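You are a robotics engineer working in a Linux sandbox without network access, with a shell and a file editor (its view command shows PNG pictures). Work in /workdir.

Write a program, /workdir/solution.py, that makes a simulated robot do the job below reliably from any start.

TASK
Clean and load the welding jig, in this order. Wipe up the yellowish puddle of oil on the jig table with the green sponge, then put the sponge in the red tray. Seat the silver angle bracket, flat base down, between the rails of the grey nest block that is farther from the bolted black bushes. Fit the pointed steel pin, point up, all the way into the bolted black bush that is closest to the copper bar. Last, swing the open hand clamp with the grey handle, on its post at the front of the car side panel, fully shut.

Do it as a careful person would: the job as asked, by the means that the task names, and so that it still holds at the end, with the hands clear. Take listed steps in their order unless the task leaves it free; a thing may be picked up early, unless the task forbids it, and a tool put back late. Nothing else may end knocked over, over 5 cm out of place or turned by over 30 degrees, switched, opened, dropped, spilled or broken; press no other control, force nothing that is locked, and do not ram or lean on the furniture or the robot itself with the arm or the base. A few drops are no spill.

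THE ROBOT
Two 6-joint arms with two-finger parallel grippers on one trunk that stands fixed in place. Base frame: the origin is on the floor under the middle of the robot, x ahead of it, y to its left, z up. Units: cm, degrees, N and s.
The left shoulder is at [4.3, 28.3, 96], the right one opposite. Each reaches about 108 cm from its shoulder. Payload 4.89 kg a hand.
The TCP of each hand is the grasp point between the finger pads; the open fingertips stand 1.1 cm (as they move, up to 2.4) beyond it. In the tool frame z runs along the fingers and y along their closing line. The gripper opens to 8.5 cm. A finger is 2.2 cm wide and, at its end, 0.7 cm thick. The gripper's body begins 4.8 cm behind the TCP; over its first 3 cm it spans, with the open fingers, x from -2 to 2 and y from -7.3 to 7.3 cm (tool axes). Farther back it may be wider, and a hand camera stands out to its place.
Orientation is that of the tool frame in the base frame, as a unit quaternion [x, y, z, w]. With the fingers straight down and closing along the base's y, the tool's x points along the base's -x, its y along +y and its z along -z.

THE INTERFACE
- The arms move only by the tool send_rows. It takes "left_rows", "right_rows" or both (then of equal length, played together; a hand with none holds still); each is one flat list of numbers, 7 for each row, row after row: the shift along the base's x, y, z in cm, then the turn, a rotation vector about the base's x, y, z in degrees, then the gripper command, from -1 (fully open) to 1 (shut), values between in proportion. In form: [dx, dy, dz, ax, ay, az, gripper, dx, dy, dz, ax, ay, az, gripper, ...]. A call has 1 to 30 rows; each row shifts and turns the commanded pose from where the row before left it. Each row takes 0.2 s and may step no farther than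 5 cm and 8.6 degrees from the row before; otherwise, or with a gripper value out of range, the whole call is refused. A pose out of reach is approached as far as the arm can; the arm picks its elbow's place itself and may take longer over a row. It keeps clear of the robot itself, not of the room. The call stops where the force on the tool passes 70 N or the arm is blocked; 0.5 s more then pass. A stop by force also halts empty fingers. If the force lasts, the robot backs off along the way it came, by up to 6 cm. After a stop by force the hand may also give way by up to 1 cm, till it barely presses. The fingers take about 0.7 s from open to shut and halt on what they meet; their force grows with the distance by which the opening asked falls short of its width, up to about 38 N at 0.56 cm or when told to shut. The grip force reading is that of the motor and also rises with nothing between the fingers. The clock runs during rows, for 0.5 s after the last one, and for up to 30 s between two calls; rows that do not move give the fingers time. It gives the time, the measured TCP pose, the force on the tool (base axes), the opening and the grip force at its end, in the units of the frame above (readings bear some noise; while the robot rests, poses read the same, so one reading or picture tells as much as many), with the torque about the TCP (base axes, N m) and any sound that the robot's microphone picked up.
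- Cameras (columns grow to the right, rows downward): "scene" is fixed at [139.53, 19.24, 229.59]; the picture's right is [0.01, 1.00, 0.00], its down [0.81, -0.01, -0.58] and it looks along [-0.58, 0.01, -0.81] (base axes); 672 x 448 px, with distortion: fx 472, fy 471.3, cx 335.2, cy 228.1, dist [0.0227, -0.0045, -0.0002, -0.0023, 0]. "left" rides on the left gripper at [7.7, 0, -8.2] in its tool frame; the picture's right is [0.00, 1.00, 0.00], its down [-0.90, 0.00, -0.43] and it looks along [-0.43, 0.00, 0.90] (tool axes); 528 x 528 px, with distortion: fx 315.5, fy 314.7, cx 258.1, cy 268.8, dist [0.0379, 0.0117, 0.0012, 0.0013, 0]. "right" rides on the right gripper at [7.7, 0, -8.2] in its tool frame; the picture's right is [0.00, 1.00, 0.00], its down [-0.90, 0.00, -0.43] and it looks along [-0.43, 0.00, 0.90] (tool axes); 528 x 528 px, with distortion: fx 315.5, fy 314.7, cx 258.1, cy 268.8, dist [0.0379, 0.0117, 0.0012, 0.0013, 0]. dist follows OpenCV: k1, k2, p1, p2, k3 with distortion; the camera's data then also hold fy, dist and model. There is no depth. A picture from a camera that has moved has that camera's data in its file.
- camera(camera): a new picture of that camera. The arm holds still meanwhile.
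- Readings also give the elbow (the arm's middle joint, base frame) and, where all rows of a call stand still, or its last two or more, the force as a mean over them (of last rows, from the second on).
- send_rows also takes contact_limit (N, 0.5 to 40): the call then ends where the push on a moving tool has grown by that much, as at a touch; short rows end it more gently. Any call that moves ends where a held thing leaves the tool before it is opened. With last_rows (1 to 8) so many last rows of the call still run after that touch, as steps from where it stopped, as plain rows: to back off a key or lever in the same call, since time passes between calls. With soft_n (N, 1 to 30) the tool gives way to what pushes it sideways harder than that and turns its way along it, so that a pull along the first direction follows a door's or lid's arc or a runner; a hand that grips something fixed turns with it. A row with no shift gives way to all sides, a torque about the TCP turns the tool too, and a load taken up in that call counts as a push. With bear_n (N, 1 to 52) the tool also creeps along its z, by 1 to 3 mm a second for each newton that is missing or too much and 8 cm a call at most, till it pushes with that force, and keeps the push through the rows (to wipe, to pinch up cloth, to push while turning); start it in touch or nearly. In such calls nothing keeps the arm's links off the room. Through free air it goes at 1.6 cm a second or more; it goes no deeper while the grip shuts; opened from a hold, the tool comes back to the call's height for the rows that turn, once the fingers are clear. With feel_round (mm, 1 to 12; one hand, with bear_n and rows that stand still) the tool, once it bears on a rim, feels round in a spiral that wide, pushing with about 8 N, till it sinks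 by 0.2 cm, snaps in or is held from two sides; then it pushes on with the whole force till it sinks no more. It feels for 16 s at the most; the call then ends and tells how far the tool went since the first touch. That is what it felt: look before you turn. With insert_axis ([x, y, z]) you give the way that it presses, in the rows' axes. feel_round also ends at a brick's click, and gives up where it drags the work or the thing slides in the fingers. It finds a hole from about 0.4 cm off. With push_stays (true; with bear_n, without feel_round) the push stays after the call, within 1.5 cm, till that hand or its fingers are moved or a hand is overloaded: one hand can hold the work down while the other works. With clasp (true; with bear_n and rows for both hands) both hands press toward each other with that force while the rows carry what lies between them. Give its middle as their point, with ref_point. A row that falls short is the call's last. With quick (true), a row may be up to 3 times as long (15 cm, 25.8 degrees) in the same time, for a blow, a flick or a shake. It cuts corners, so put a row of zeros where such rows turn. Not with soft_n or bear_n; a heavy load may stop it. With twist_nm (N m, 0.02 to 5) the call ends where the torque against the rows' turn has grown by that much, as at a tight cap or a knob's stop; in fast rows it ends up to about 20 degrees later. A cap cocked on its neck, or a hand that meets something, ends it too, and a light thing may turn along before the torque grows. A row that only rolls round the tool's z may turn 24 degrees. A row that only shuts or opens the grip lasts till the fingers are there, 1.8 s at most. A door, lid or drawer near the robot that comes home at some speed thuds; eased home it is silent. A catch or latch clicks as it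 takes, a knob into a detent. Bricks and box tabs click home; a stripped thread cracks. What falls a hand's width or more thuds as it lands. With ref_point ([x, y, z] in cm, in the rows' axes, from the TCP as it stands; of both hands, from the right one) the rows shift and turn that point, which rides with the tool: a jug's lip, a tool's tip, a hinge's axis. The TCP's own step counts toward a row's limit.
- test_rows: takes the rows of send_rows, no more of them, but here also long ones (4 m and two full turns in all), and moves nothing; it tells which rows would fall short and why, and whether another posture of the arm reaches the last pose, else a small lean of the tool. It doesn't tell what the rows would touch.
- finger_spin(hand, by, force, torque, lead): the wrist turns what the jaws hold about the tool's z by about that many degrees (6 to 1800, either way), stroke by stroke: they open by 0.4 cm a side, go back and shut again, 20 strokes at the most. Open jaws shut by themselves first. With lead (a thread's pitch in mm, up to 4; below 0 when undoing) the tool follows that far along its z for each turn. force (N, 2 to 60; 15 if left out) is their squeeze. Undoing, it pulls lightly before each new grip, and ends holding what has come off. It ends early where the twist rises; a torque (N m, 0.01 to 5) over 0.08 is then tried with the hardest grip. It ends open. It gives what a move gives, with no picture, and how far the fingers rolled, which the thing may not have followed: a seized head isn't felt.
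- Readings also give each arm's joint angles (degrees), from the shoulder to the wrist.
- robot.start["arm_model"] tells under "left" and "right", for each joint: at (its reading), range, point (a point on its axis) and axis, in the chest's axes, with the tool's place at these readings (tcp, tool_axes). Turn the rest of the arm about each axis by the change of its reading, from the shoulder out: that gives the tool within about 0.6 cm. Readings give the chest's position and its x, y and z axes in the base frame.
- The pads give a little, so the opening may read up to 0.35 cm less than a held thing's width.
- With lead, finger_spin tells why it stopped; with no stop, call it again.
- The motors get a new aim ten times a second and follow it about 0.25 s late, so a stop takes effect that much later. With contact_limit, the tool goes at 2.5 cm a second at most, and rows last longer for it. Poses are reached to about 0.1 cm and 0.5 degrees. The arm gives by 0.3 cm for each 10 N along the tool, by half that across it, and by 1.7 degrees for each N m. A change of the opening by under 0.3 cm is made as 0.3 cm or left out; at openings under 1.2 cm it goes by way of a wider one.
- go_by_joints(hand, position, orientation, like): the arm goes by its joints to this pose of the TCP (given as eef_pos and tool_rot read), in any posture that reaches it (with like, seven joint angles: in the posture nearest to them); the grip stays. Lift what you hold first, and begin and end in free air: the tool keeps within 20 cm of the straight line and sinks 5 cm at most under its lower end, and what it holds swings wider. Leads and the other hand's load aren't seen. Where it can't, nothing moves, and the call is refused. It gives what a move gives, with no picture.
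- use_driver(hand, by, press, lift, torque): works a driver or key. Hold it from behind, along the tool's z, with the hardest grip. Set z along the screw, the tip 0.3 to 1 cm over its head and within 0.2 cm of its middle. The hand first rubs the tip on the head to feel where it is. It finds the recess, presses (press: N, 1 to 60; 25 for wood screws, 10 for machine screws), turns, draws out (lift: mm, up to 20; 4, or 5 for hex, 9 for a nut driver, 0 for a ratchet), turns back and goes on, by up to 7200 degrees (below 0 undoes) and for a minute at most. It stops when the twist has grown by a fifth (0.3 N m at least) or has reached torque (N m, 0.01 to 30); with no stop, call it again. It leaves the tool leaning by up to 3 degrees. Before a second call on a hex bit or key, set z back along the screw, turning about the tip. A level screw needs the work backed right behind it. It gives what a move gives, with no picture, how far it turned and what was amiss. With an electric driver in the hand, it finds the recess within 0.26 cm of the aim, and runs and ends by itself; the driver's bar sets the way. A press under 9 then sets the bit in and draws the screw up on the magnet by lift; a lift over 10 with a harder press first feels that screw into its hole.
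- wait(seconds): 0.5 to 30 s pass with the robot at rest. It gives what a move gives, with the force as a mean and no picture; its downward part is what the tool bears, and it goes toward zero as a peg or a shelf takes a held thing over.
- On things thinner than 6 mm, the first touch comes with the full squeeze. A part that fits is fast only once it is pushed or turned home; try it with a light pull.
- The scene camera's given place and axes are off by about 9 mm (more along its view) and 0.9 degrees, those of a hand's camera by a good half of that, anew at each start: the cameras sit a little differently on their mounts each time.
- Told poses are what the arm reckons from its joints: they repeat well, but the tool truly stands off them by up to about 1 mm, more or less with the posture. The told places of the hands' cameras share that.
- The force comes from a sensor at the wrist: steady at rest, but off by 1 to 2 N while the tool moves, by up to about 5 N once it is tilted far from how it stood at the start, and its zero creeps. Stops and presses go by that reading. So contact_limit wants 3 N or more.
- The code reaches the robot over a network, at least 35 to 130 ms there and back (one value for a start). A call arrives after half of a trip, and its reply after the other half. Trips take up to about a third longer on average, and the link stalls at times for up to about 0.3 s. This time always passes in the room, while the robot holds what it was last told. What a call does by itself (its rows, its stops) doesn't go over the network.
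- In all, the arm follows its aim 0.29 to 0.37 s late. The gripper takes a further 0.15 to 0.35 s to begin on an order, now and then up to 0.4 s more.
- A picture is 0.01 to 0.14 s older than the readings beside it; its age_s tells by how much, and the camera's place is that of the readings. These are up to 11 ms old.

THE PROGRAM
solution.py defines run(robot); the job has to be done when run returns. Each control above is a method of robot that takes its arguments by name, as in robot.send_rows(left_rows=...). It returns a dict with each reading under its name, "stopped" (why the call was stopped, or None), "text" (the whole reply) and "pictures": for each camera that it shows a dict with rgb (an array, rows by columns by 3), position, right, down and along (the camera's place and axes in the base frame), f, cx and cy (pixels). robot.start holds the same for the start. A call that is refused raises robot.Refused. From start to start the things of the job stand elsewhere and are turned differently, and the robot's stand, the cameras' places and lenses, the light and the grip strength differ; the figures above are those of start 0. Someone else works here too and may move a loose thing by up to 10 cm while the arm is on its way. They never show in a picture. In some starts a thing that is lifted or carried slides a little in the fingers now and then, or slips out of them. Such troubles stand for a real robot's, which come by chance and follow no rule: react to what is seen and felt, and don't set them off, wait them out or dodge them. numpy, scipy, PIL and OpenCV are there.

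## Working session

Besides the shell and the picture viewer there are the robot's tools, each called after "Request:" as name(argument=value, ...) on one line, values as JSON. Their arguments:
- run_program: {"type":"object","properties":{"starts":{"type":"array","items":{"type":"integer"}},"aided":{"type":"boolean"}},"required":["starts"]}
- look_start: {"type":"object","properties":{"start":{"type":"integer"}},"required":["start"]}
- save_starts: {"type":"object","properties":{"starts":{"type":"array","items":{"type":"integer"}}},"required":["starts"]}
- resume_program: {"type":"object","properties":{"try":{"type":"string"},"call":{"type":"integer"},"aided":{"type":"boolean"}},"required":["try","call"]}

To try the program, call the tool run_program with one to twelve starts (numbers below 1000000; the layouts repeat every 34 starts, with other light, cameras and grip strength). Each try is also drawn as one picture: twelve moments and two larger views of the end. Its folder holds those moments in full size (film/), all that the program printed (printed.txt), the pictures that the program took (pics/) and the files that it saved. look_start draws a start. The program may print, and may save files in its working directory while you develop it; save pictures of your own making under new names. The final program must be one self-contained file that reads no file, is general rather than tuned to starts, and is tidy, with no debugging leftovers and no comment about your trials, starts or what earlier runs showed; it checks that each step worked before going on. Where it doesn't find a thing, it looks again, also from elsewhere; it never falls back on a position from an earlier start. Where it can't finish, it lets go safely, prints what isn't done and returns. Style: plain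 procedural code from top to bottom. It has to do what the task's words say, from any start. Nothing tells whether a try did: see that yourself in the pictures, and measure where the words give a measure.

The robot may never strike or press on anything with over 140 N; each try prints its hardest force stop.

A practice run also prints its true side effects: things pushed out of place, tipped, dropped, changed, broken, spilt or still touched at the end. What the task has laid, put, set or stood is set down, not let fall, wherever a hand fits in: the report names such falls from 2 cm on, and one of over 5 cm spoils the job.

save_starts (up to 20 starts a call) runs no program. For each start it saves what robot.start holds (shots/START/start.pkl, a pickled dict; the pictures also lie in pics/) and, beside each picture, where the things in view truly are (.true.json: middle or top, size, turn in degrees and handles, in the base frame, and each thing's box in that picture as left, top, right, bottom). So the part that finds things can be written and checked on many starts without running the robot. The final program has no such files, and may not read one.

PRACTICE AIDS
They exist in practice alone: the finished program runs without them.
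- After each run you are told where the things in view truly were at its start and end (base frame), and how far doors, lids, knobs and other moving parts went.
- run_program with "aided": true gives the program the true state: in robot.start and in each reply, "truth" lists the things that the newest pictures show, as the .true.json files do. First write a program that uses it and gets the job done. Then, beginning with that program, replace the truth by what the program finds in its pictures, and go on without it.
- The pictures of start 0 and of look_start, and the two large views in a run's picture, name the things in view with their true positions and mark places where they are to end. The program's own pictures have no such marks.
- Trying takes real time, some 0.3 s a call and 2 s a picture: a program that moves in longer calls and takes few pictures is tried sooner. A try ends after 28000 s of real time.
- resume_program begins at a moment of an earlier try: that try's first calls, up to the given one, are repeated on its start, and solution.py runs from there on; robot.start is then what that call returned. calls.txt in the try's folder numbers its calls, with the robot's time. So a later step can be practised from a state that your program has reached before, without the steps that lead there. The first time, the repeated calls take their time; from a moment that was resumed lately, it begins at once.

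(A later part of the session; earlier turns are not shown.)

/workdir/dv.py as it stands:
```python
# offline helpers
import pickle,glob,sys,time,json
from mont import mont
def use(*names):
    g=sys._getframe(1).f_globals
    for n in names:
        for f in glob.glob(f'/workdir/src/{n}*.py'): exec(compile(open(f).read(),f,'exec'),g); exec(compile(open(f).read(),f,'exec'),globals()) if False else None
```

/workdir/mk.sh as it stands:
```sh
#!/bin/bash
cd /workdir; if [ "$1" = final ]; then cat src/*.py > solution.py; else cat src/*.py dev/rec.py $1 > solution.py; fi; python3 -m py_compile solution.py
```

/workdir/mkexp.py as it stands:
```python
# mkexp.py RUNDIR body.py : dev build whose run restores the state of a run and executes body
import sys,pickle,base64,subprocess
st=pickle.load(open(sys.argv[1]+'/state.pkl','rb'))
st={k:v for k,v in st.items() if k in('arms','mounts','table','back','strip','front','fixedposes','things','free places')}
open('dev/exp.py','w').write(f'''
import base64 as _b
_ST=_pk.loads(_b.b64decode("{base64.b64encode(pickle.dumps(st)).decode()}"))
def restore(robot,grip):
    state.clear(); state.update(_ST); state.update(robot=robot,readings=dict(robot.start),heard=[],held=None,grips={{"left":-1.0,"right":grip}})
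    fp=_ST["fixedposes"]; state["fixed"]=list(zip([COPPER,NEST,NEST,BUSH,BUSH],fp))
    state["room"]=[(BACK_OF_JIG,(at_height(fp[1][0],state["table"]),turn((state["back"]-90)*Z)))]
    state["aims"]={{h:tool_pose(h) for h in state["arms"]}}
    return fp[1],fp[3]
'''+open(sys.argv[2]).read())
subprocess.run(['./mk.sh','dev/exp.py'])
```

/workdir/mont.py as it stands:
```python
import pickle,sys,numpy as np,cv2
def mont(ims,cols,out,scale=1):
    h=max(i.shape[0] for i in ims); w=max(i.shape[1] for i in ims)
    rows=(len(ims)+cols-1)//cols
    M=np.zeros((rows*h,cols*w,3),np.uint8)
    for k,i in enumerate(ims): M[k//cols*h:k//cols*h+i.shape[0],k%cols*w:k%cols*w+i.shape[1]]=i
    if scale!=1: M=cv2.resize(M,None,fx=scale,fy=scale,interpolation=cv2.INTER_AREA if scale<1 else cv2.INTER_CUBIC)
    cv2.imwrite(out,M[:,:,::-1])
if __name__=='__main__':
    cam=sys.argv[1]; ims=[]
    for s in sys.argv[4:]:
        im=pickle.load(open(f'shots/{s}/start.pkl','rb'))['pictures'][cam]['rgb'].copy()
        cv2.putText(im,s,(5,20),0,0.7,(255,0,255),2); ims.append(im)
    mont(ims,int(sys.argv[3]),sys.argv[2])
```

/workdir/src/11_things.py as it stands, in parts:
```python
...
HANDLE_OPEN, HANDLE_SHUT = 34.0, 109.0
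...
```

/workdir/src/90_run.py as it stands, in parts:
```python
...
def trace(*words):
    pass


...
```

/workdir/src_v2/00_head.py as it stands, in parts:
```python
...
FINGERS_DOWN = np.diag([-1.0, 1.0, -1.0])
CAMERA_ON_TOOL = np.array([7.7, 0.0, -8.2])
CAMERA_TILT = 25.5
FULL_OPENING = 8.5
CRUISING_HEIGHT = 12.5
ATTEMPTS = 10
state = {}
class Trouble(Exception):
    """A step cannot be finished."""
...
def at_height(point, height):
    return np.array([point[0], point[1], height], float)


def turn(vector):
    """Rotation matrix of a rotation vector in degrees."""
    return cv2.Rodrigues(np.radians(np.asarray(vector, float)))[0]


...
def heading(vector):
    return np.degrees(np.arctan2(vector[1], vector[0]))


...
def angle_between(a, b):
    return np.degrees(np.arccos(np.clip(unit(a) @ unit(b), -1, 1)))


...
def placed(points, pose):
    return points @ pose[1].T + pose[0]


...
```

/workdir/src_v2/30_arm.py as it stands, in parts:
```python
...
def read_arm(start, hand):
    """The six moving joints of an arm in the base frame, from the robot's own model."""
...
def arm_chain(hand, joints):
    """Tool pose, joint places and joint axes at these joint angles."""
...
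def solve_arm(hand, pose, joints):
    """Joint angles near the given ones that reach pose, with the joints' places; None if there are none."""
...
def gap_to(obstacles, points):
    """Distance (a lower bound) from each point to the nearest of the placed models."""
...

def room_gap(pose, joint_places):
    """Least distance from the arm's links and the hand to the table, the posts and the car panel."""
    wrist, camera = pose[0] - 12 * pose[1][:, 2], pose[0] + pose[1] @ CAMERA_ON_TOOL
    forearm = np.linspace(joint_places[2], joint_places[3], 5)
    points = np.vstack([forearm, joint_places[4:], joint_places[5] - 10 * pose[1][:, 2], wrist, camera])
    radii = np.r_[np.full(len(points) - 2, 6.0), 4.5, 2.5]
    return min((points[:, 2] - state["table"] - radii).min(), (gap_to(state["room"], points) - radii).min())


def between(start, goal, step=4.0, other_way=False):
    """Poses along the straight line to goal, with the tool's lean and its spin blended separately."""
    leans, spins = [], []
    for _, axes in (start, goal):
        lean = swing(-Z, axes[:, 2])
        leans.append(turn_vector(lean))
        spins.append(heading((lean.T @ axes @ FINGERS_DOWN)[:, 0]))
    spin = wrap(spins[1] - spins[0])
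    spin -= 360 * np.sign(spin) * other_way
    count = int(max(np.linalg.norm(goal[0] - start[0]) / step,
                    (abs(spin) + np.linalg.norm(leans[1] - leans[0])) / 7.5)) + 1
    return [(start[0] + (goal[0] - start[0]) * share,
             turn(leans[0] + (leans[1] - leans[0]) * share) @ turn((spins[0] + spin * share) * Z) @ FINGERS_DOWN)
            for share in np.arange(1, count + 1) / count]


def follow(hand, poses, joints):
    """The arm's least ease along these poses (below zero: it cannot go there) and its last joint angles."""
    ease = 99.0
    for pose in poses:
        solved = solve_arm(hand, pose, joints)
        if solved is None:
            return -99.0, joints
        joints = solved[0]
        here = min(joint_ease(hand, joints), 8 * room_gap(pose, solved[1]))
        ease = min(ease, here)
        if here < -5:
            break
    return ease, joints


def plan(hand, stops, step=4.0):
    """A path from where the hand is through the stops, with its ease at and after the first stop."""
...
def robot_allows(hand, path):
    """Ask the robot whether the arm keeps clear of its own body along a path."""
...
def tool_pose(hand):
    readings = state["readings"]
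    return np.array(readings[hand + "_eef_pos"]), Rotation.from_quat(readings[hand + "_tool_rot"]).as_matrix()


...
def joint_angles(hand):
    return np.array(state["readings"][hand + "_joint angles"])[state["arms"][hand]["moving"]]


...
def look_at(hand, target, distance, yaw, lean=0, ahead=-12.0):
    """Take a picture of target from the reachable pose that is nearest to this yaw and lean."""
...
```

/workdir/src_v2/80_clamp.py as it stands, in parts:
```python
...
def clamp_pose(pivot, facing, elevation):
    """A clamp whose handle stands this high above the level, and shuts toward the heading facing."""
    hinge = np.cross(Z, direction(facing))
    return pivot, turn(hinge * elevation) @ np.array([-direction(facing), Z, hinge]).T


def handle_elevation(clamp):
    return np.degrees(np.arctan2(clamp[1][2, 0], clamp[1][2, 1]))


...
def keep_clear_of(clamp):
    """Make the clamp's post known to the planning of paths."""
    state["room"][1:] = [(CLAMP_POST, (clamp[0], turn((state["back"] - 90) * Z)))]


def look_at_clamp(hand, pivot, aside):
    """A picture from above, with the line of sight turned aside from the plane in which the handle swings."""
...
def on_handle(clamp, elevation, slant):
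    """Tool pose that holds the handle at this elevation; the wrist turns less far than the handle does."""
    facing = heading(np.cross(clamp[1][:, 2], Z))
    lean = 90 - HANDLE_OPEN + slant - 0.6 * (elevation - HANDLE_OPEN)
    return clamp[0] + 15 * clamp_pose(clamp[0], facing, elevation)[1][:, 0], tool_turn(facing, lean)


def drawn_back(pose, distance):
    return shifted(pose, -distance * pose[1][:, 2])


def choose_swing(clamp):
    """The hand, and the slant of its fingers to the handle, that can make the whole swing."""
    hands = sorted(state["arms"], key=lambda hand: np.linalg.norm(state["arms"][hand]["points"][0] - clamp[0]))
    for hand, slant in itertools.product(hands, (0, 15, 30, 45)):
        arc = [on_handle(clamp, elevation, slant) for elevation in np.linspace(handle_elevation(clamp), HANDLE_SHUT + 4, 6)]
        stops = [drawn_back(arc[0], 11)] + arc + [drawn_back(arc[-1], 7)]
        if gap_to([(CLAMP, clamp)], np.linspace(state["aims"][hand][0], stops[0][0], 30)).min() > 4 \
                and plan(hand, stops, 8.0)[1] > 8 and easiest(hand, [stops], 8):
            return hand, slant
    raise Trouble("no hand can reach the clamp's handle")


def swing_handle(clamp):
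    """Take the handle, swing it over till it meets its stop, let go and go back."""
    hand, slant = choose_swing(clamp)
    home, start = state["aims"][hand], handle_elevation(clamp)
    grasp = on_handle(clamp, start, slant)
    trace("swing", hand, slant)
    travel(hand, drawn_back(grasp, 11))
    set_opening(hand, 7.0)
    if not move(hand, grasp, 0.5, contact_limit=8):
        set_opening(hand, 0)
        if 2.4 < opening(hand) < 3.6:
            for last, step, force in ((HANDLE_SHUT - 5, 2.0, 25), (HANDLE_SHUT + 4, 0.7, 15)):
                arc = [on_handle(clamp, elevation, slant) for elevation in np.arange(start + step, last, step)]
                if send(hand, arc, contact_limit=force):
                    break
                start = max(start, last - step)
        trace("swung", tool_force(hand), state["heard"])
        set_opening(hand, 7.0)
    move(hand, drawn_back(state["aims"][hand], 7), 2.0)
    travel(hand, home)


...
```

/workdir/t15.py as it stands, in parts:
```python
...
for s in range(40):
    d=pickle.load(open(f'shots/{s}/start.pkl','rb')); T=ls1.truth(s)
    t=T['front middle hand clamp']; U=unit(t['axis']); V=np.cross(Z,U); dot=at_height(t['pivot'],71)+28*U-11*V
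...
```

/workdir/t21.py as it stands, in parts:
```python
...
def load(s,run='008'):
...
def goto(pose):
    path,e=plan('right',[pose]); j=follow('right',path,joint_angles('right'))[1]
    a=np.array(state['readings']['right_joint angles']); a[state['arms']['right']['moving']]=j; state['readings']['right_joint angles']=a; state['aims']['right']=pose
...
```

View /workdir/runs/011_start5/film.png

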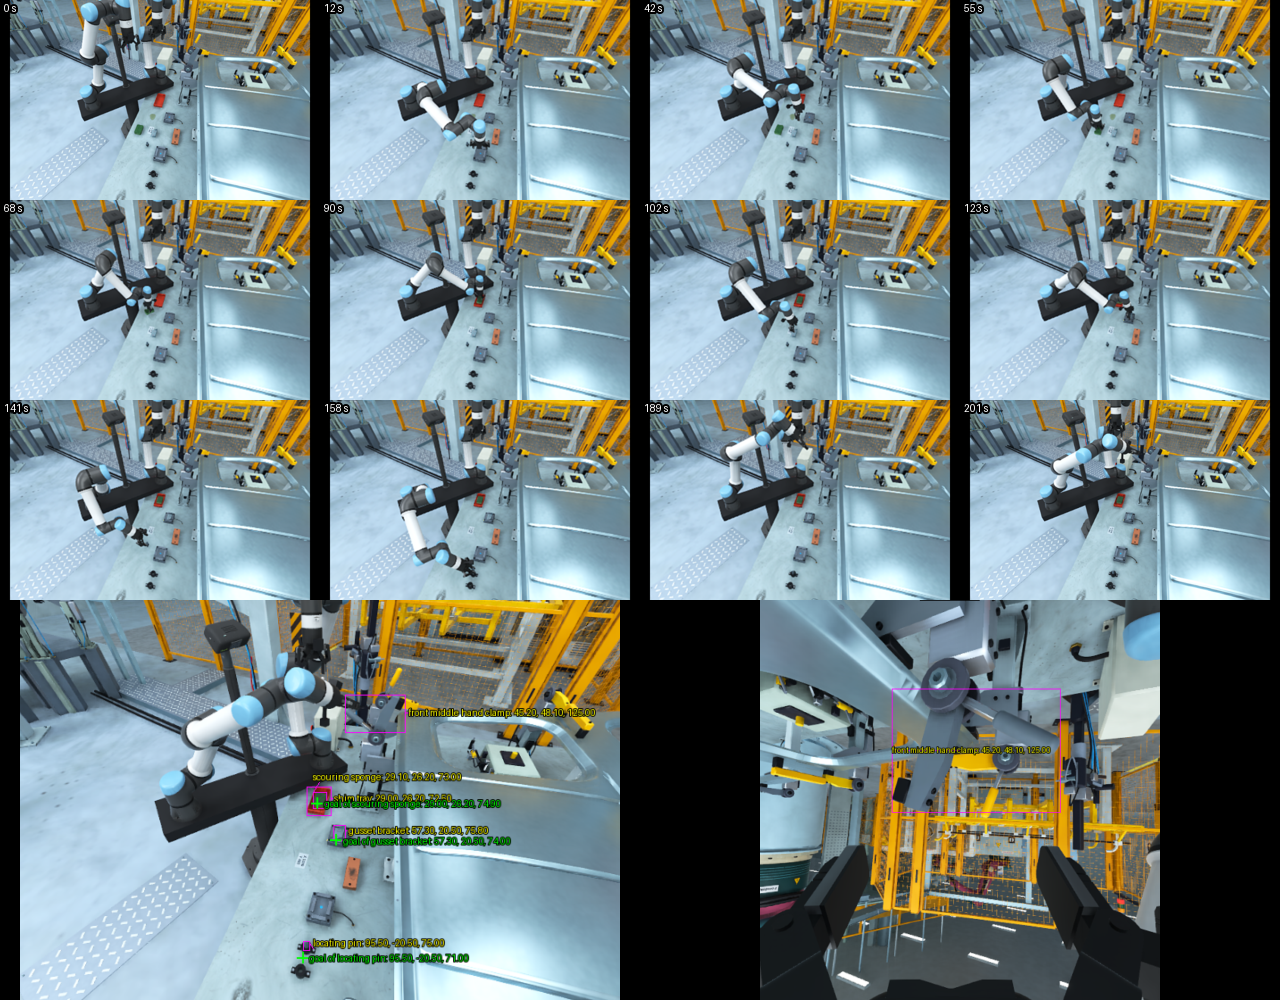

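```bash
cd /workdir && cat > t32.py <<'E'
from dv import *
use('00','10','11','2','30'); exec(open('dvv.py').read())
import os
def skeleton(hand,rd):
    j=np.array(rd[hand+'_joint angles'])[state['arms'][hand]['moving']]; tool,pts,ax=arm_chain(hand,j); return tool,pts,ax
if __name__=='__main__':
  for d in sys.argv[1:]:
    log=pickle.load(open(d+'/log.pkl','rb')); state['arms']={h:read_arm(log[0][2],h) for h in('left','right')}; rd=dict(log[0][2])
    print(d,'left start',rd['left_eef_pos'],rd['left_joint angles'],'right',rd['right_eef_pos'])
    if d.endswith('t5'):
      for i,(n,k,r) in enumerate(log):
        if n=='test_rows': continue
        rd.update(r)
        if i in(0,129,137):
            for h in('left','right'):
                t,p,a=skeleton(h,rd); print(i,h,'tcp',t[0],'z',t[1][:,2],'joints',rd[h+'_joint angles']); print(np.c_[p,a])
E
python3 t32.py runs/011_start{5,4,6,7,16,21,33,30,58,63}
```

```text
runs/011_start5 left start [31.4, 22.84, 143.41] [12.2, -9.2, 0.0, 50.0, 40.9, 90.0, 12.2] right [38.65, -3.51, 143.38]
0 left tcp [ 31.38  22.8  143.45] z [ 0. -0. -1.] joints [12.2, -9.2, 0.0, 50.0, 40.9, 90.0, 12.2]
[[  6.01  42.    96.     0.     0.    -1.  ]
 [  3.1   28.51  96.     0.21   0.98   0.  ]
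 [ -0.78  42.75 137.96   0.21   0.98  -0.  ]
 [ 24.26  37.34 167.63  -0.21  -0.98   0.  ]
 [ 21.57  24.92 167.63   0.98  -0.21   0.  ]
 [ 31.36  22.81 157.65  -0.     0.     1.  ]]
0 right tcp [ 38.71  -3.47 143.38] z [ 0.  0. -1.] joints [34.3, 23.3, 0.0, 10.6, 34.0, 90.0, 34.4]
[[  6.01 -42.    96.     0.     0.     1.  ]
 [ -1.76 -30.6   96.    -0.56   0.83   0.  ]
 [ 19.51 -31.95 135.03  -0.56   0.83  -0.  ]
 [ 37.57 -19.63 167.57   0.56  -0.83   0.  ]
 [ 30.42  -9.13 167.57  -0.83  -0.56  -0.  ]
 [ 38.69  -3.49 157.59   0.     0.    -1.  ]]
129 left tcp [ 31.35  22.74 143.4 ] z [ 0.  0. -1.] joints [12.5, -9.2, 0.0, 50.1, 41.0, 90.2, 12.3]
[[  6.01  42.    96.     0.     0.    -1.  ]
 [  3.03  28.53  96.     0.22   0.98   0.  ]
 [ -0.77  42.78 137.96   0.22   0.98  -0.  ]
 [ 24.28  37.23 167.58  -0.22  -0.98  -0.  ]
 [ 21.53  24.83 167.58   0.98  -0.22   0.  ]
 [ 31.32  22.7  157.6   -0.    -0.     1.  ]]
129 right tcp [ 41.38  23.8  141.68] z [ 0.22  0.65 -0.73] joints [45.8, 19.0, 0.0, 45.7, 104.8, 72.9, -20.4]
[[  6.01 -42.    96.     0.     0.     1.  ]
 [ -3.88 -32.38  96.    -0.72   0.7    0.  ]
 [ 15.16 -31.59 136.18  -0.72   0.7    0.  ]
 [ 39.87  -6.18 152.94   0.72  -0.7   -0.  ]
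 [ 30.77   2.68 152.94  -0.53  -0.55  -0.64]
 [ 38.29  14.62 152.07   0.22   0.65  -0.73]]
137 left tcp [ 29.92  23.08 145.51] z [ 0.09 -0.04 -1.  ] joints [11.3, -12.2, 0.0, 49.7, 43.0, 88.9, 10.2]
[[  6.01  42.    96.     0.     0.    -1.  ]
 [  3.31  28.47  96.     0.2    0.98   0.  ]
 [ -2.93  43.07 137.54   0.2    0.98   0.  ]
 [ 20.47  38.4  168.64  -0.2   -0.98   0.  ]
 [ 17.98  25.94 168.64   0.98  -0.19   0.1 ]
 [ 28.64  23.62 159.65  -0.09   0.04   1.  ]]
137 right tcp [ 52.28  23.33 141.09] z [-0.26  0.82 -0.51] joints [29.8, 36.1, 0.0, 23.4, 78.8, 33.0, -70.7]
[[  6.01 -42.    96.     0.     0.     1.  ]
 [ -0.84 -30.03  96.    -0.5    0.87   0.  ]
 [ 27.4  -28.95 130.33  -0.5    0.87  -0.  ]
 [ 56.71 -12.16 150.23   0.5   -0.87   0.  ]
 [ 50.4   -1.14 150.24  -0.82  -0.47  -0.33]
 [ 55.99  11.72 148.4   -0.26   0.82  -0.51]]
runs/011_start4 left start [30.08, 24.53, 143.37] [9.2, -11.8, 0.0, 51.9, 40.1, 90.0, 9.2] right [38.4, -5.51, 143.36]
runs/011_start6 left start [35.76, 31.14, 143.36] [-5.0, -9.4, 0.0, 50.3, 40.9, 90.0, -5.0] right [38.56, -4.38, 143.34]
runs/011_start7 left start [28.41, 26.52, 146.88] [5.3, -9.6, 0.0, 41.7, 32.1, 90.2, 5.0] right [38.22, -6.62, 143.37]
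runs/011_start16 left start [34.58, 32.46, 143.43] [-8.0, -11.3, 0.0, 51.5, 40.2, 90.0, -8.0] right [38.75, -2.59, 143.34]
runs/011_start21 left start [30.73, 23.71, 146.56] [10.7, -5.8, 0.0, 39.9, 34.1, 90.0, 10.7] right [38.55, -4.25, 143.38]
runs/011_start33 left start [29.3, 25.45, 147.2] [7.4, -7.5, 0.0, 39.4, 32.0, 90.0, 7.4] right [38.07, -7.41, 143.39]
runs/011_start30 left start [51.28, 28.21, 122.95] [0.5, -3.8, 0.0, 80.9, 77.1, 90.0, 0.5] right [31.35, -35.64, 143.35]
runs/011_start58 left start [33.13, 33.88, 146.63] [-11.6, -8.8, 0.0, 41.9, 33.2, 90.0, -11.6] right [51.29, -28.16, 123.04]
runs/011_start63 left start [33.6, 33.55, 143.4] [-10.7, -12.9, 0.0, 52.6, 39.8, 90.0, -10.6] right [51.2, -28.16, 122.93]
```

```bash
cd /workdir && python3 - <<'E'
def sub(p,a,b):
    s=open(p).read(); assert s.count(a)==1,(p,a,s.count(a)); open(p,'w').write(s.replace(a,b))
p='src/30_arm.py'
s=open(p).read()
old=s[s.index('def room_gap'):s.index('def between')]
sub(p,old,'''def arm_balls(pose, joint_places):
    """Centres and radii of balls round the forearm, the wrist and the camera; the last four are the fingers."""
    centres = np.vstack([np.linspace(joint_places[2], joint_places[3], 5), joint_places[4:], placed(HAND_BALLS[:, :3], pose)])
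    return centres, np.r_[np.full(7, 6.0), HAND_BALLS[:, 3]]


def room_gap(balls, other_arm):
    """Least distance from an arm to the table, the posts, the car panel and the other arm."""
    centres, radii = balls
    to_room = np.minimum(centres[:, 2] - state["table"], gap_to(state["room"], centres)) - radii
    to_arm = np.linalg.norm(centres[:, None] - other_arm[0], axis=2) - radii[:, None] - other_arm[1]
    return min(to_room[:-4].min(), to_arm.min() - 2)


''')
sub(p,'''    ease = 99.0
    for pose in poses:''','''    other = "left" if hand == "right" else "right"
    ease, other_arm = 99.0, arm_balls(*arm_chain(other, joint_angles(other))[:2])
    for pose in poses:''')
sub(p,'8 * room_gap(pose, solved[1])','8 * room_gap(arm_balls(pose, solved[1]), other_arm)')
sub('src/00_head.py','FULL_OPENING = 8.5\n','''HAND_BALLS = np.array([[0, 0, -24.2, 6], [0, 0, -12, 4.5], [*CAMERA_ON_TOOL, 2.5],
                       [0, 4, -5.5, 3.5], [0, -4, -5.5, 3.5], [0, 4, -0.5, 2.2], [0, -4, -0.5, 2.2]])
FULL_OPENING = 8.5
''')
E
cat > t33.py <<'E'
from dv import *
use('00','10','11','2','30'); exec(open('dvv.py').read())
for d in sys.argv[1:]:
    log=pickle.load(open(d+'/log.pkl','rb')); state['arms']={h:read_arm(log[0][2],h) for h in('left','right')}; rd=dict(log[0][2]); state['readings']=rd; G=[]
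    for i,(n,k,r) in enumerate(log):
        if n=='test_rows': continue
        if n=='send_rows':
            h='left' if 'left_rows' in k else 'right'; o='right' if h=='left' else 'left'; pose=tool_pose(h); j=joint_angles(h); B=arm_balls(*arm_chain(o,joint_angles(o))[:2]); g=99
            for row in np.reshape(k[h+'_rows'],(-1,7)):
                pose=(pose[0]+row[:3],turn(row[3:6])@pose[1]); s=solve_arm(h,pose,j)
                if s is None: break
                j=s[0]; A=arm_balls(pose,s[1]); g=min(g,(np.linalg.norm(A[0][:,None]-B[0],axis=2)-A[1][:,None]-B[1]).min())
            G.append((round(g,1),i,h[0]))
        rd.update(r)
    print(d,[(float(a),b,c) for a,b,c in sorted(G)[:7]])
E
python3 t33.py runs/011_start* runs/009_start{1,24,29,28}
```

```text
runs/011_start16 [(-1.3, 156, 'r'), (-1.1, 153, 'r'), (10.3, 2, 'r'), (11.5, 168, 'l'), (11.6, 51, 'r'), (11.9, 159, 'l'), (12.7, 54, 'r')]
runs/011_start21 [(0.9, 131, 'r'), (3.3, 134, 'r'), (11.1, 2, 'r'), (14.7, 51, 'r'), (15.7, 54, 'r'), (15.8, 141, 'l'), (15.8, 146, 'l')]
runs/011_start30 [(21.4, 170, 'r'), (21.5, 168, 'r'), (21.6, 169, 'r'), (22.9, 166, 'r'), (23.0, 167, 'r'), (24.6, 171, 'r'), (25.1, 172, 'r')]
runs/011_start33 [(11.2, 130, 'r'), (13.3, 133, 'r'), (17.2, 138, 'l'), (17.3, 2, 'r'), (17.4, 140, 'l'), (17.5, 54, 'r'), (17.5, 139, 'l')]
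runs/011_start4 [(-2.0, 135, 'r'), (0.2, 138, 'r'), (10.5, 150, 'l'), (11.3, 51, 'r'), (11.5, 2, 'r'), (12.4, 54, 'r'), (13.7, 145, 'l')]
runs/011_start5 [(-5.6, 129, 'r'), (-5.6, 134, 'r'), (-0.8, 130, 'l'), (-0.7, 131, 'r'), (-0.7, 132, 'r'), (0.8, 137, 'r'), (8.1, 2, 'r')]
runs/011_start58 [(0.9, 131, 'r'), (2.6, 134, 'r'), (14.6, 52, 'r'), (15.7, 55, 'r'), (16.0, 137, 'l'), (16.5, 139, 'l'), (16.6, 146, 'l')]
runs/011_start6 [(-1.4, 156, 'r'), (-1.0, 159, 'r'), (10.3, 171, 'l'), (10.4, 162, 'l'), (12.4, 52, 'r'), (13.4, 55, 'r'), (14.0, 2, 'r')]
runs/011_start63 [(0.6, 134, 'r'), (2.4, 137, 'r'), (11.5, 52, 'r'), (12.6, 55, 'r'), (14.1, 142, 'l'), (14.2, 144, 'l'), (14.8, 143, 'l')]
runs/011_start7 [(0.9, 124, 'r'), (2.9, 127, 'r'), (14.9, 52, 'r'), (15.0, 2, 'r'), (15.2, 139, 'l'), (16.0, 55, 'r'), (16.0, 130, 'l')]
runs/009_start1 [(-3.7, 254, 'r'), (0.6, 257, 'r'), (10.3, 269, 'l'), (11.3, 52, 'r'), (11.4, 2, 'r'), (12.4, 55, 'r'), (12.4, 260, 'l')]
runs/009_start24 [(-0.2, 224, 'r'), (2.2, 227, 'r'), (11.3, 239, 'l'), (11.8, 2, 'r'), (12.3, 51, 'r'), (12.8, 234, 'l'), (13.3, 54, 'r')]
runs/009_start29 [(1.9, 290, 'r'), (4.0, 293, 'r'), (11.5, 51, 'r'), (12.6, 54, 'r'), (15.0, 2, 'r'), (16.7, 298, 'l'), (16.8, 300, 'l')]
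runs/009_start28 [(21.1, 675, 'r'), (21.2, 676, 'r'), (21.4, 677, 'r'), (22.5, 673, 'r'), (22.6, 674, 'r'), (24.4, 678, 'r'), (24.9, 679, 'r')]
```

```bash
cd /workdir && grep -h -E "test:|swing|swung|clamp " runs/011_start{4,6,16,21,30,33}/out.txt | cut -c1-200; python3 - <<'E'
import pickle,numpy as np
np.set_printoptions(precision=1,suppress=True,linewidth=170)
log=pickle.load(open('runs/011_start5/log.pkl','rb'))
for i in (139,140):
    n,k,r=log[i]; print(r['text'][:700]); rows=np.reshape(k['left_rows'],(-1,7)); print(len(rows)); print((np.array(log[137][2]['left_eef_pos'])+np.cumsum(rows[:,:3],0))[::3])
E
```

```text
[24] spot clamp [ 45.65  49.62 117.47] 0.61
[139] clamp [ 45.16  48.25 117.39] 34.22 134.8 0.63
[140] swing left 0
[147] swung [-2.3 -3.2 -1.7] ['heard: click']
[151] clamp after 109.01 0.61
[24] spot clamp [ 44.26  47.55 118.07] 0.58
[160] clamp [ 45.3   48.07 117.53] 34.29 135.1 0.68
[161] swing left 0
[168] swung [-4.7 -0.2 -2.7] ['heard: click']
[172] clamp after 109.14 0.63
[24] spot clamp [ 44.15  55.31 117.87] 0.57
[157] clamp [ 45.37  55.35 117.46] 34.26 134.55 0.63
[158] swing left 0
[165] swung [-2.9 -2.1  0.6] ['heard: click']
[169] clamp after 108.9 0.56
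[24] spot clamp [ 50.06  52.24 116.01] 0.57
[135] clamp [ 48.76  51.45 117.58] 34.33 135.03 0.66
[136] swing left 0
[143] swung [-3.7 -0.7 -1.3] ['heard: click']
[147] clamp after 109.23 0.63
[24] spot clamp [ 69.36  -6.19 116.59] 0.56
[164] clamp [ 71.03  -8.13 117.72] 34.21 90.15 0.64
[165] swing right 30
[172] swung [ 0.3 -0.1  2.4] ['heard: click']
[176] clamp after 109.4 0.63
[27] spot clamp [ 57.02  50.24 115.65] 0.57
[134] clamp [ 55.8   51.57 117.63] 34.33 134.91 0.63
[135] swing left 0
[142] swung [-3.  -0.5 -2.7] ['heard: click']
[146] clamp after 109.17 0.65
left hand would fall short: row 15, 16 (row 15: the arm would meet the robot's body; short by 5.7 cm and 1.0 degrees; another posture of the arm reaches the last pose)
27
[[ 29.8  23.8 144.7]
 [ 29.5  26.  142.3]
 [ 29.2  28.1 139.9]
 [ 28.9  30.3 137.5]
 [ 28.6  32.4 135.1]
 [ 34.9  39.5 128.1]
 [ 38.1  42.7 132.3]
 [ 42.1  46.7 134.5]
 [ 46.4  51.  134. ]]
left hand would fall short: row 13, 14, 15, 16, 17, 18, 19, 20, 21, 22, 23, 24 (row 13: the arm would meet the robot's body; short by 0.5 cm and 2.0 degrees; another posture of the arm reaches the last pose)
29
[[ 29.7  23.7 144.7]
 [ 29.3  25.4 142.1]
 [ 28.8  27.1 139.5]
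 [ 28.4  28.8 136.9]
 [ 28.   30.5 134.3]
 [ 27.5  32.2 131.8]
 [ 35.9  40.5 129.7]
 [ 39.3  43.9 133.4]
 [ 43.6  48.2 134.6]
 [ 47.8  52.4 133.5]]
```

```bash
cd /workdir && cat > dev/e2.py <<'E'
def _run(robot):
    nest,bush=restore(robot,-1.0)
    for h in('left','right'): trace(h,tool_pose(h)[0],joint_angles(h))
    clamp=clamp_pose(np.array([45.23,48.05,117.58]),44.86,34.3); keep_clear_of(clamp)
    for hand,slant,back in itertools.product(('left','right'),(-15,0,15,30,45),(11,8,6)):
        arc = [on_handle(clamp, elevation, slant) for elevation in np.linspace(handle_elevation(clamp), HANDLE_SHUT + 4, 6)]
        stops = [drawn_back(arc[0], back)] + arc + [drawn_back(arc[-1], 7)]
        path,ease=plan(hand,stops,8.0)
        j=follow(hand,path[:len(plan(hand,stops[:1],8.0)[0])],joint_angles(hand))[1]
        trace(hand,slant,back,round(ease),len(path),j,robot_allows(hand,path) if ease>-20 else None)
E
python3 mkexp.py runs/011_start5 dev/e2.py
```

```text
(no output)
```

Request:
resume_program(try="runs/011_start5", call=138)

```text
start 5: the program ran to its end; ended at 201 s after 26 calls; force stops 1, the hardest at 70 N; side effects: none; picture: runs/012_start5/film.png
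truly, at the start (base frame, cm): scouring sponge middle [53.7, -12.7, 72.6]; shim tray middle [29.0, 26.2, 72.5], turned -45.0 degrees; gusset bracket middle [64.3, -2.1, 72.8], turned -45.0 degrees; left bracket nest top [57.3, 20.5, 74.0], turned -45.0 degrees; locating pin middle [72.8, -13.4, 75.0], turned -45.0 degrees; left pin bush top [95.5, -20.5, 71.0], turned -45.0 degrees; front middle hand clamp middle [45.2, 48.1, 125.0], turned to 75.0 degrees (shut 0.0, open 75.0)
truly, at the end (base frame, cm): scouring sponge middle [29.1, 26.2, 73.0]; shim tray middle [29.0, 26.2, 72.5], turned -45.0 degrees; gusset bracket middle [57.3, 20.5, 75.8], turned -45.0 degrees; left bracket nest top [57.3, 20.5, 74.0], turned -45.0 degrees; locating pin middle [95.5, -20.5, 75.0], turned -45.0 degrees; left pin bush top [95.5, -20.5, 71.0], turned -45.0 degrees; front middle hand clamp middle [45.2, 48.1, 125.0], turned to 75.0 degrees (shut 0.0, open 75.0)
truly, parts that move: front middle hand clamp turns from 0 (shut) to 75 (open) degrees: 75 at the start, 75 to 75 on the way, 75 at the end
ok cpu 1
```

```bash
cd /workdir && cut -c1-150 runs/012_start5/out.txt | sed 's/left hand would fall short//; s/the arm would meet//; s/; another.*//; s/  */ /g'
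```

```text
[0] left [ 29.89 23.06 145.51] [ 11.3 -12.2 49.7 43. 88.9 10.2]
[0] right [ 52.33 23.33 141.03] [ 29.8 36.1 23.4 78.8 33. -70.7]
[1] left -15 11 30 25 [ 18.67 -35.31 97.34 83.15 125.77 56.65] True
[2] left -15 8 30 24 [ 13.59 -37.05 102.39 89.69 123.81 50.96] True
[3] left -15 6 30 24 [ 10.32 -37.95 105.54 93.85 122.43 47.44] True
[4] left 0 11 25 27 [ 35.1 -36.55 106.95 85.03 144.51 72.34] True
[5] left 0 8 28 26 [ 28.39 -38.5 112.28 96.77 142.39 61.82] True
[6] left 0 6 30 26 [ 23.93 -39.42 115.45 104.07 140.47 55.37] True
[7] test: : row 14, 15, 16, 17, 18, 19, 20, 21, 22, 23, 24, 25, 26 (row 14: the robot's body; s
[7] left 15 11 9 29 [ 45.54 -36.05 115.12 77.93 160.82 91.2 ] False
[8] test: : row 14, 15, 16, 17, 18 (row 14: the robot's body; short by 1.0 cm and 4.0 degrees; 
[8] left 15 8 10 28 [ 38.41 -38.56 122.43 102.5 159.72 70.24] False
[9] test: : row 14, 15, 16, 17 (row 14: the robot's body; short by 0.8 cm and 3.0 degrees; anot
[9] left 15 6 12 28 [ 33.44 -38.91 126.21 117.52 157.65 57.79] False
[10] test: : row 13, 14, 15, 16, 17, 18 (row 13: the robot's body; short by 0.4 cm and 2.0 degre
[10] left 30 11 -4 18 [ 49.96 -29.75 115.04 36.62 173.63 138.85] False
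[11] test: : row 21, 22, 23, 24, 25, 26, 27, 28, 29, 30 (row 21: joint 6 at its end (1 is at the shoulder); short b
[11] left 30 8 -5 54 [ 41.2 -33.02 105.75 81.85 149.04 -180.21] False
[12] test: : row 13, 14, 15, 16, 17, 18 (row 13: the robot's body; short by 1.0 cm and 4.0 degre
[12] left 30 6 -1 18 [ 37.66 -27.57 138.7 171.55 171.44 29.3 ] False
[12] left 45 11 -27 58 [ 48.76 -2.73 116.66 -48.05 168.62 -108.36] None
[13] test: : row 19, 20, 21, 22, 23, 24, 25, 26, 27, 28, 29, 30 (row 19: the robot's body; short
[13] left 45 8 -6 56 [ 45.7 -33.83 114.8 82.65 162.62 -180.91] False
[14] test: : row 11, 12, 13, 14, 15, 16, 17, 18, 19, 20, 21, 22, 23, 24, 25, 26 (row 11: the rob
[14] left 45 6 3 32 [ 36.48 -1.68 130.02 270.19 166.21 -51.03] False
[15] test: right hand would fall short: row 13, 14, 15, 16, 17, 18, 19, 20, 21, 22, 23, 24, 25, 26, 27, 28, 29, 30 (row 13: joint 6 at its en
[15] right -15 11 -8 47 [ 43.33 26.37 40.2 101.84 60.71 -183.2 ] False
[16] test: right hand would fall short: row 13, 14, 15, 16, 17, 18, 19, 20, 21, 22, 23, 24, 25, 26, 27, 28, 29, 30 (row 13: joint 6 at its en
[16] right -15 8 -8 47 [ 43.36 27.2 40.46 102.95 60.73 -183.18] False
[17] test: right hand would fall short: row 13, 14, 15, 16, 17, 18, 19, 20, 21, 22, 23, 24, 25, 26, 27, 28, 29, 30 (row 13: joint 6 at its en
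[17] right -15 6 -8 47 [ 43.37 27.78 40.59 103.66 60.73 -183.17] False
[18] test: right hand would fall short: row 13, 14, 15, 16, 17, 18, 19, 20, 21, 22, 23, 24, 25, 26, 27, 28, 29, 30 (row 13: joint 6 at its en
[18] right 0 11 -10 48 [ 44. 20.46 54.24 117.41 62.38 -184.56] False
[19] test: right hand would fall short: row 13, 14, 15, 16, 17, 18, 19, 20, 21, 22, 23, 24, 25, 26, 27, 28, 29, 30 (row 13: joint 6 at its en
[19] right 0 8 -10 48 [ 44.02 21.9 53.33 117.95 62.39 -184.55] False
[20] test: right hand would fall short: row 13, 14, 15, 16, 17, 18, 19, 20, 21, 22, 23, 24, 25, 26, 27, 28, 29, 30 (row 13: joint 6 at its en
[20] right 0 6 -10 48 [ 44.03 22.87 52.68 118.27 62.4 -184.54] False
[21] test: right hand would fall short: row 13, 14, 15, 16, 17, 18, 19, 20, 21, 22, 23, 24, 25, 26, 27, 28, 29 (row 13: joint 6 at its end (1
[21] right 15 11 -5 49 [ 43.92 17.06 64.24 130.72 62.67 -180.21] False
[22] test: right hand would fall short: row 13, 14, 15, 16, 17, 18, 19, 20, 21, 22, 23, 24, 25, 26, 27, 28, 29 (row 13: joint 6 at its end (1
[22] right 15 8 -5 49 [ 43.94 18.78 62.56 130.77 62.69 -180.2 ] False
[23] test: right hand would fall short: row 13, 14, 15, 16, 17, 18, 19, 20, 21, 22, 23, 24, 25, 26, 27, 28, 29, 30 (row 13: joint 6 at its en
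[23] right 15 6 -5 49 [ 43.96 19.94 61.39 130.77 62.7 -180.19] False
[24] test: right hand would fall short: row 14, 15, 16, 17, 18, 19, 20, 21, 22, 23, 24, 25, 26, 27, 28, 29 (row 14: joint 6 at its end (1 is 
[24] right 30 11 -7 50 [ 44.77 15.03 73.07 145.12 64.89 -181.68] False
[25] test: right hand would fall short: row 14, 15, 16, 17, 18, 19, 20, 21, 22, 23, 24, 25, 26, 27, 28, 29 (row 14: joint 6 at its end (1 is 
[25] right 30 8 -7 50 [ 44.77 16.89 70.8 144.7 64.89 -181.68] False
[26] test: right hand would fall short: row 14, 15, 16, 17, 18, 19, 20, 21, 22, 23, 24, 25, 26, 27, 28, 29 (row 14: joint 6 at its end (1 is 
[26] right 30 6 -7 50 [ 44.77 18.15 69.22 144.39 64.89 -181.68] False
[26] right 45 11 -22 29 [ 70.52 35.38 87.03 224.39 115.17 -5.15] None
[26] right 45 8 -22 28 [ 69.26 37.72 81.97 221.55 113.94 -4.87] None
[26] right 45 6 -22 28 [ 68.48 39.4 78.38 219.57 113.17 -4.69] None
```

```bash
cd /workdir && python3 - <<'E'
def sub(p,a,b):
    s=open(p).read(); assert s.count(a)==1,(p,a,s.count(a)); open(p,'w').write(s.replace(a,b))
p='src/80_clamp.py'
sub(p,'(0, 15, 30, 45)):','(-12, 0, 15, 30, 45)):')
sub(p,'stops = [drawn_back(arc[0], 11)]','stops = [drawn_back(arc[0], 9)]')
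sub(p,'travel(hand, drawn_back(grasp, 11))','travel(hand, drawn_back(grasp, 9))')
E
ls shots | head -50 | tr '\n' ' '; ls shots/0 shots/0/pics
cat > t34.py <<'E'
exec(open('t21.py').read().split("if __name__")[0])
from multiprocessing import Pool
STAND={0:0,16:0,17:0,26:0,15:15,21:15,24:24,29:29,32:32,33:32,28:28,30:28}
def fake_travel(hand,*stops,step=4.0):
    path,e=plan(hand,stops,step)
    if e<-5: raise Trouble('reach')
    j=follow(hand,path,joint_angles(hand))[1]
    a=np.array(state['readings'][hand+'_joint angles']); a[state['arms'][hand]['moving']]=j; state['readings'][hand+'_joint angles']=a; state['aims'][hand]=stops[-1]
travel=fake_travel
def look(h): return state['aims'][h]
def job(s):
    nest,bush,O,U,V,J=load(STAND.get(s%34,1)); st=pickle.load(open(f'shots/{s}/start.pkl','rb'))
    state['readings']['left_joint angles']=st['left_joint angles']; state['aims']['left']=(np.array(st['left_eef_pos']),FINGERS_DOWN)
    out=f"{s} L{np.array(st['left_eef_pos']).round()} "
    try:
        state['aims']['right']=(at_height(state['aims']['right'][0],86),state['aims']['right'][1]); goto(state['aims']['right'])
        look_at('right',bush[0]+4*Z,20,state['back'],30)
        pivot=at_height(O-28*U+11*V,117.5)
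        for aside in ASIDES:
            p=look_at_clamp('right',pivot,aside); cam=p[0]+p[1]@CAMERA_ON_TOOL
            out+=f"| h{heading(pivot-cam)-state['back']:.0f} d{np.linalg.norm(pivot-cam):.0f} lean{angle_between(p[1][:,2],-Z):.0f} e{follow('right',[p],joint_angles('right'))[0]:.0f} "
        out+=str(choose_swing(clamp_pose(pivot,state['back'],34.3)))
    except Trouble as e: out+=repr(e)
    return out
def rise(h,z): pass
ASIDES=eval(sys.argv[1])
if __name__=='__main__':
    with Pool() as P: print('\n'.join(P.map(job,range(40))))
E
python3 t34.py "(30,60)"
```

```text
0 1 10 11 12 13 14 15 16 17 18 19 2 20 21 22 23 24 25 26 27 28 29 3 30 31 32 33 34 35 36 37 38 39 4 5 6 7 8 9 shots/0:
pics
start.pkl

shots/0/pics:
000_left.json
000_left.png
000_left.true.json
000_right.json
000_right.png
000_right.true.json
000_scene.json
000_scene.png
000_scene.true.json
0 L[ 29.  26. 147.] | h30 d44 lean65 e10 | h60 d44 lean65 e19 ('left', -12)
1 L[ 30.  25. 143.] | h30 d44 lean65 e9 | h60 d45 lean55 e16 ('left', -12)
2 L[ 32.  22. 143.] | h30 d43 lean75 e45 | h60 d45 lean55 e16 ('left', -12)
3 L[ 30.  24. 143.] | h30 d43 lean75 e45 | h60 d45 lean55 e16 ('left', -12)
4 L[ 30.  25. 143.] | h30 d43 lean75 e45 | h60 d45 lean55 e16 ('left', -12)
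5 L[ 31.  23. 143.] | h30 d43 lean75 e45 | h60 d45 lean55 e16 ('left', -12)
6 L[ 36.  31. 143.] | h30 d44 lean65 e42 | h60 d45 lean55 e16 ('left', -12)
7 L[ 28.  27. 147.] | h30 d44 lean65 e42 | h60 d45 lean55 e16 ('left', -12)
8 L[ 31.  23. 143.] | h30 d43 lean75 e45 | h60 d45 lean55 e16 ('left', -12)
9 L[ 35.  32. 143.] | h30 d44 lean65 e44 | h60 d45 lean55 e16 ('left', -12)
10 L[ 32.  22. 143.] | h30 d43 lean75 e45 | h60 d45 lean55 e16 ('left', -12)
11 L[ 32.  22. 146.] | h30 d44 lean65 e11 | h60 d45 lean55 e16 ('left', -12)
12 L[ 32.  22. 143.] | h30 d43 lean75 e45 | h60 d45 lean55 e16 ('left', -12)
13 L[ 30.  24. 143.] | h30 d43 lean75 e45 | h60 d45 lean55 e16 ('left', -12)
14 L[ 30.  25. 143.] | h30 d43 lean75 e45 | h60 d45 lean55 e16 ('left', -12)
15 L[ 30.  25. 143.] | h30 d44 lean65 e9 | h60 d44 lean65 e17 ('left', -12)
16 L[ 35.  32. 143.] | h30 d44 lean65 e13 | h60 d44 lean65 e19 ('left', -12)
17 L[ 35.  32. 143.] | h30 d44 lean65 e12 | h60 d44 lean65 e19 ('left', -12)
18 L[ 32.  22. 143.] | h30 d43 lean75 e45 | h60 d45 lean55 e16 ('left', -12)
19 L[ 32.  22. 143.] | h30 d43 lean75 e45 | h60 d45 lean55 e16 ('left', -12)
20 L[ 35.  32. 143.] | h30 d44 lean65 e46 | h60 d45 lean55 e16 ('left', -12)
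21 L[ 31.  24. 147.] | h30 d44 lean65 e23 | h60 d44 lean65 e17 ('left', -12)
22 L[ 30.  25. 143.] | h30 d44 lean65 e9 | h60 d45 lean55 e16 ('left', -12)
23 L[ 32.  22. 143.] | h30 d43 lean75 e45 | h60 d45 lean55 e16 ('left', -12)
24 L[ 29.  25. 143.] | h30 d43 lean75 e35 | h60 d44 lean65 e16 ('left', -12)
25 L[ 31.  23. 143.] | h30 d43 lean75 e45 | h60 d45 lean55 e16 ('left', -12)
26 L[ 29.  25. 143.] | h30 d43 lean75 e40 | h60 d44 lean65 e19 ('left', -12)
27 L[ 30.  25. 143.] | h30 d43 lean75 e45 | h60 d45 lean55 e16 ('left', -12)
28 L[ 51.  28. 123.] | h30 d45 lean45 e59 | h60 d45 lean45 e36 ('right', 30)
29 L[ 35.  32. 143.] | h30 d44 lean65 e13 | h60 d44 lean65 e13 ('left', -12)
30 L[ 51.  28. 123.] | h30 d45 lean45 e59 | h60 d45 lean45 e36 ('right', 30)
31 L[ 30.  24. 143.] | h30 d43 lean75 e45 | h60 d45 lean55 e16 ('left', -12)
32 L[ 35.  32. 143.] | h30 d45 lean55 e20 | h48 d45 lean55 e12 ('left', 0)
33 L[ 29.  25. 147.] | h30 d45 lean55 e42 | h48 d45 lean55 e12 ('left', 0)
34 L[ 32.  35. 147.] | h30 d44 lean65 e49 | h60 d44 lean65 e19 ('left', -12)
35 L[ 30.  25. 143.] | h30 d44 lean65 e11 | h60 d45 lean55 e16 ('left', -12)
36 L[ 33.  21. 143.] | h30 d43 lean75 e44 | h60 d45 lean55 e16 ('left', -12)
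37 L[ 30.  25. 143.] | h30 d44 lean65 e10 | h60 d45 lean55 e16 ('left', -12)
38 L[ 30.  25. 143.] | h30 d44 lean65 e9 | h60 d45 lean55 e16 ('left', -12)
39 L[ 30.  24. 143.] | h30 d43 lean75 e45 | h60 d45 lean55 e16 ('left', -12)
```

```bash
cd /workdir && for s in 16 6; do grep -E "still bracket|gripped|in hand bracket|nest|lined|bracket down|truth held|seated" runs/011_start$s/out.txt | sed 's/  */ /g' | cut -c1-130 | awk '/seated/{print;exit}1' | tail -n +3; echo; done; grep -A40 "way pin" runs/011_start30/out.txt | sed 's/  */ /g' | cut -c1-130 | head -30
```

```text
[52] truth held [0.13 0.26 0.39] yaw None tilt None est yaw -135.6 tilt 10.1
[55] truth held [0.15 0.2 0.36] yaw None tilt None est yaw 134.8 tilt 0.1
[68] still bracket [-0.02 0. 0. ] 0.62
[71] still bracket [ 0.07 -0.01 0. ] 0.52
[74] gripped [ 0.17 -0.21 0. ] 0.49
[77] truth held [-0. 0.07 -0.06] yaw -45.0 tilt 0 est yaw -44.9 tilt 0.6
[77] in hand bracket 0.46 0.63 [ 0.04 -0. -0.17] [-0. -0.59 -0. ]
[77] nest 0.49 [-0.05 -0.02 0. ] [0. 0. 0.02]
[81] lined up 3 [-0.01 -0.02 0. ] -0.11
[82] bracket down [0. 0. 0.] 1.37
[84] truth held [0.02 0.04 0.09] yaw -45.0 tilt 0 est yaw -44.8 tilt 0.5
[84] in hand bracket 0.65 0.67 [-0.02 0. 0.03] [-0. 0.66 -0. ]
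[84] nest 0.53 [-0.01 -0.02 0. ] [0. 0. 0.15]
[90] lined up 5 [0.02 0.04 0. ] -0.08
[91] bracket down [0. 0. 0.] 1.35
[93] truth held [-0.02 0.11 0.08] yaw -45.0 tilt 0 est yaw -45.1 tilt 0.1
[93] in hand bracket 0.5 0.55 [-0.04 -0. 0.1 ] [-0. -1.09 -0. ]
[93] nest 0.49 [ 0. -0.01 0. ] [0. 0. 0.07]
[96] lined up 2 [ 0.01 -0.02 0. ] -0.24
[97] bracket down [0.06 0.06 0. ] 1.36
[99] truth held [-0.08 0.07 0.08] yaw -44.0 tilt 0 est yaw -44.1 tilt 0.2
[99] in hand bracket 0.54 0.6 [-0.07 0. 0.06] [-0. -0.51 -0. ]
[99] nest 0.46 [-0.02 -0.04 0. ] [ 0. 0. -0.01]
[101] lined up 1 [-0. 0.01 0. ] -0.11
[102] bracket down [-0.06 0.06 0. ] 1.37
[104] truth held [0.04 0.08 0.14] yaw -46.0 tilt 0 est yaw -45.7 tilt 0.2
[104] in hand bracket 0.42 0.5 [-0.06 0. 0.13] [ 0. -1.29 0. ]
[104] nest 0.51 [0.02 0. 0. ] [0. 0. 0.09]
[107] lined up 2 [-0.01 0.02 0. ] 0.07
[108] bracket down [-0.06 -0.06 0. ] 0.14
[116] seated 0.67 [0.07 0.08 0.11] 1.48

[53] truth held [ 0.18 -0. 0.4 ] yaw None tilt None est yaw -135.2 tilt 10.5
[56] truth held [ 0.15 -0.02 0.42] yaw None tilt None est yaw 135.3 tilt 0.2
[69] still bracket [0. 0.04 0. ] 0.67
[72] still bracket [0.05 0.04 0. ] 0.61
[74] gripped [ 0.1 -0.07 0. ] 0.62
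[77] truth held [ 0.09 0.08 -0.03] yaw -45.0 tilt 0 est yaw -45.1 tilt 0.0
[77] in hand bracket 0.6 0.65 [ 0.03 0. -0.06] [-0. 0.39 -0. ]
[77] nest 0.6 [ 0.02 -0.05 0. ] [0. 0. 0.18]
[86] lined up 8 [-0.04 0.04 0. ] 0.24
[87] bracket down [0. 0. 0.] 0.72
[89] truth held [ 0.14 0.04 -0.07] yaw -45.0 tilt 1 est yaw -45.1 tilt 0.1
[89] in hand bracket 0.52 0.7 [ 0.06 0. -0.12] [-0. 0.99 -0. ]
[89] nest 0.52 [ 0.04 -0.07 0. ] [0. 0. 0.13]
[91] lined up 1 [-0.02 -0.01 0. ] 0.28
[92] bracket down [0. 0. 0.] 1.22
[94] truth held [0.04 0.07 0.06] yaw -45.0 tilt 0 est yaw -44.6 tilt 0.2
[94] in hand bracket 0.63 0.64 [-0.03 -0. 0.04] [-0. -0.63 -0. ]
[94] nest 0.6 [ 0.04 -0.06 0. ] [0. 0. 0.18]
[96] lined up 1 [-0.01 -0.02 0. ] -0.13
[97] bracket down [0.06 0.06 0. ] 1.25
[99] truth held [ 0.07 -0.03 0.05] yaw -44.0 tilt 0 est yaw -44.1 tilt 0.1
[99] in hand bracket 0.71 0.73 [-0.01 0. -0.01] [-0. -0.39 -0. ]
[99] nest 0.59 [ 0.01 -0.07 0. ] [0. 0. 0.22]
[103] lined up 3 [-0.03 0.03 0. ] -0.23
[104] bracket down [-0.06 0.06 0. ] 0.03
[112] seated 0.7 [ 0.04 -0.17 -0.06] 2.2

[104] way pin True lean 40.0 40.0 yaw 179.78 179.68 1.8 21.12
[107] still pin [-0.08 0. 0. ] 0.89
[110] still pin [0. 0.01 0. ] 0.85
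[114] gripped [-0.01 -0.14 0. ] 0.76
[117] truth held [ 0.06 -0.07 0. ] yaw -90.0 tilt 0 est yaw -0.0 tilt 0.1
[117] in hand pin 0.77 0.8 [ 0.12 -0. -0.15] [-0. -0.12 -0. ]
[117] bush 0.66 [ 0.08 -0.05 0. ]
[120] truth held [-0.01 0.02 -0.08] yaw -90.0 tilt 1 est yaw -0.2 tilt 0.5
[120] in hand pin 0.63 0.7 [ 0.17 -0. -0.15] [ 0. 0.3 -0. ]
[123] lined up 2 [-0.01 -0.03 0. ] -0.0
[124] pin down [0. 0. 0.] 2.68
[126] truth held [-0.02 -0. -0.08] yaw -90.0 tilt 1 est yaw -0.2 tilt 0.5
[126] in hand pin 0.61 0.71 [ 0.16 -0. -0.13] [-0. 0.44 0. ]
[130] lined up 3 [0.02 0.03 0. ] -0.0
[131] pin down [0. 0. 0.] 2.7
[133] truth held [ 0.06 -0.05 -0.02] yaw -90.0 tilt 1 est yaw -0.2 tilt 0.5
[133] in hand pin 0.64 0.72 [ 0.17 -0. -0.15] [ 0. 0.32 -0. ]
[140] lined up 6 [ 0.04 -0.01 0. ] -0.0
[141] pin down [0.06 0.06 0. ] 2.69
[143] truth held [ 0.08 -0.1 -0.06] yaw -90.0 tilt 1 est yaw -0.2 tilt 0.5
[143] in hand pin 0.63 0.67 [ 0.1 0. -0.01] [-0. 0.57 0. ]
[147] lined up 3 [ 0. -0.03 0. ] -0.0
[148] pin down [-0.06 0.06 0. ] 2.35
[149] pin home -0.01
[157] fitted 0.72 [0.04 0.09 0.08] 0.5
[164] clamp [ 71.03 -8.13 117.72] 34.21 90.15 0.64
[165] swing right 30
[172] TEXT: heard: click
[172] swung [ 0.3 -0.1 2.4] ['heard: click']
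[176] clamp after 109.4 0.63
```

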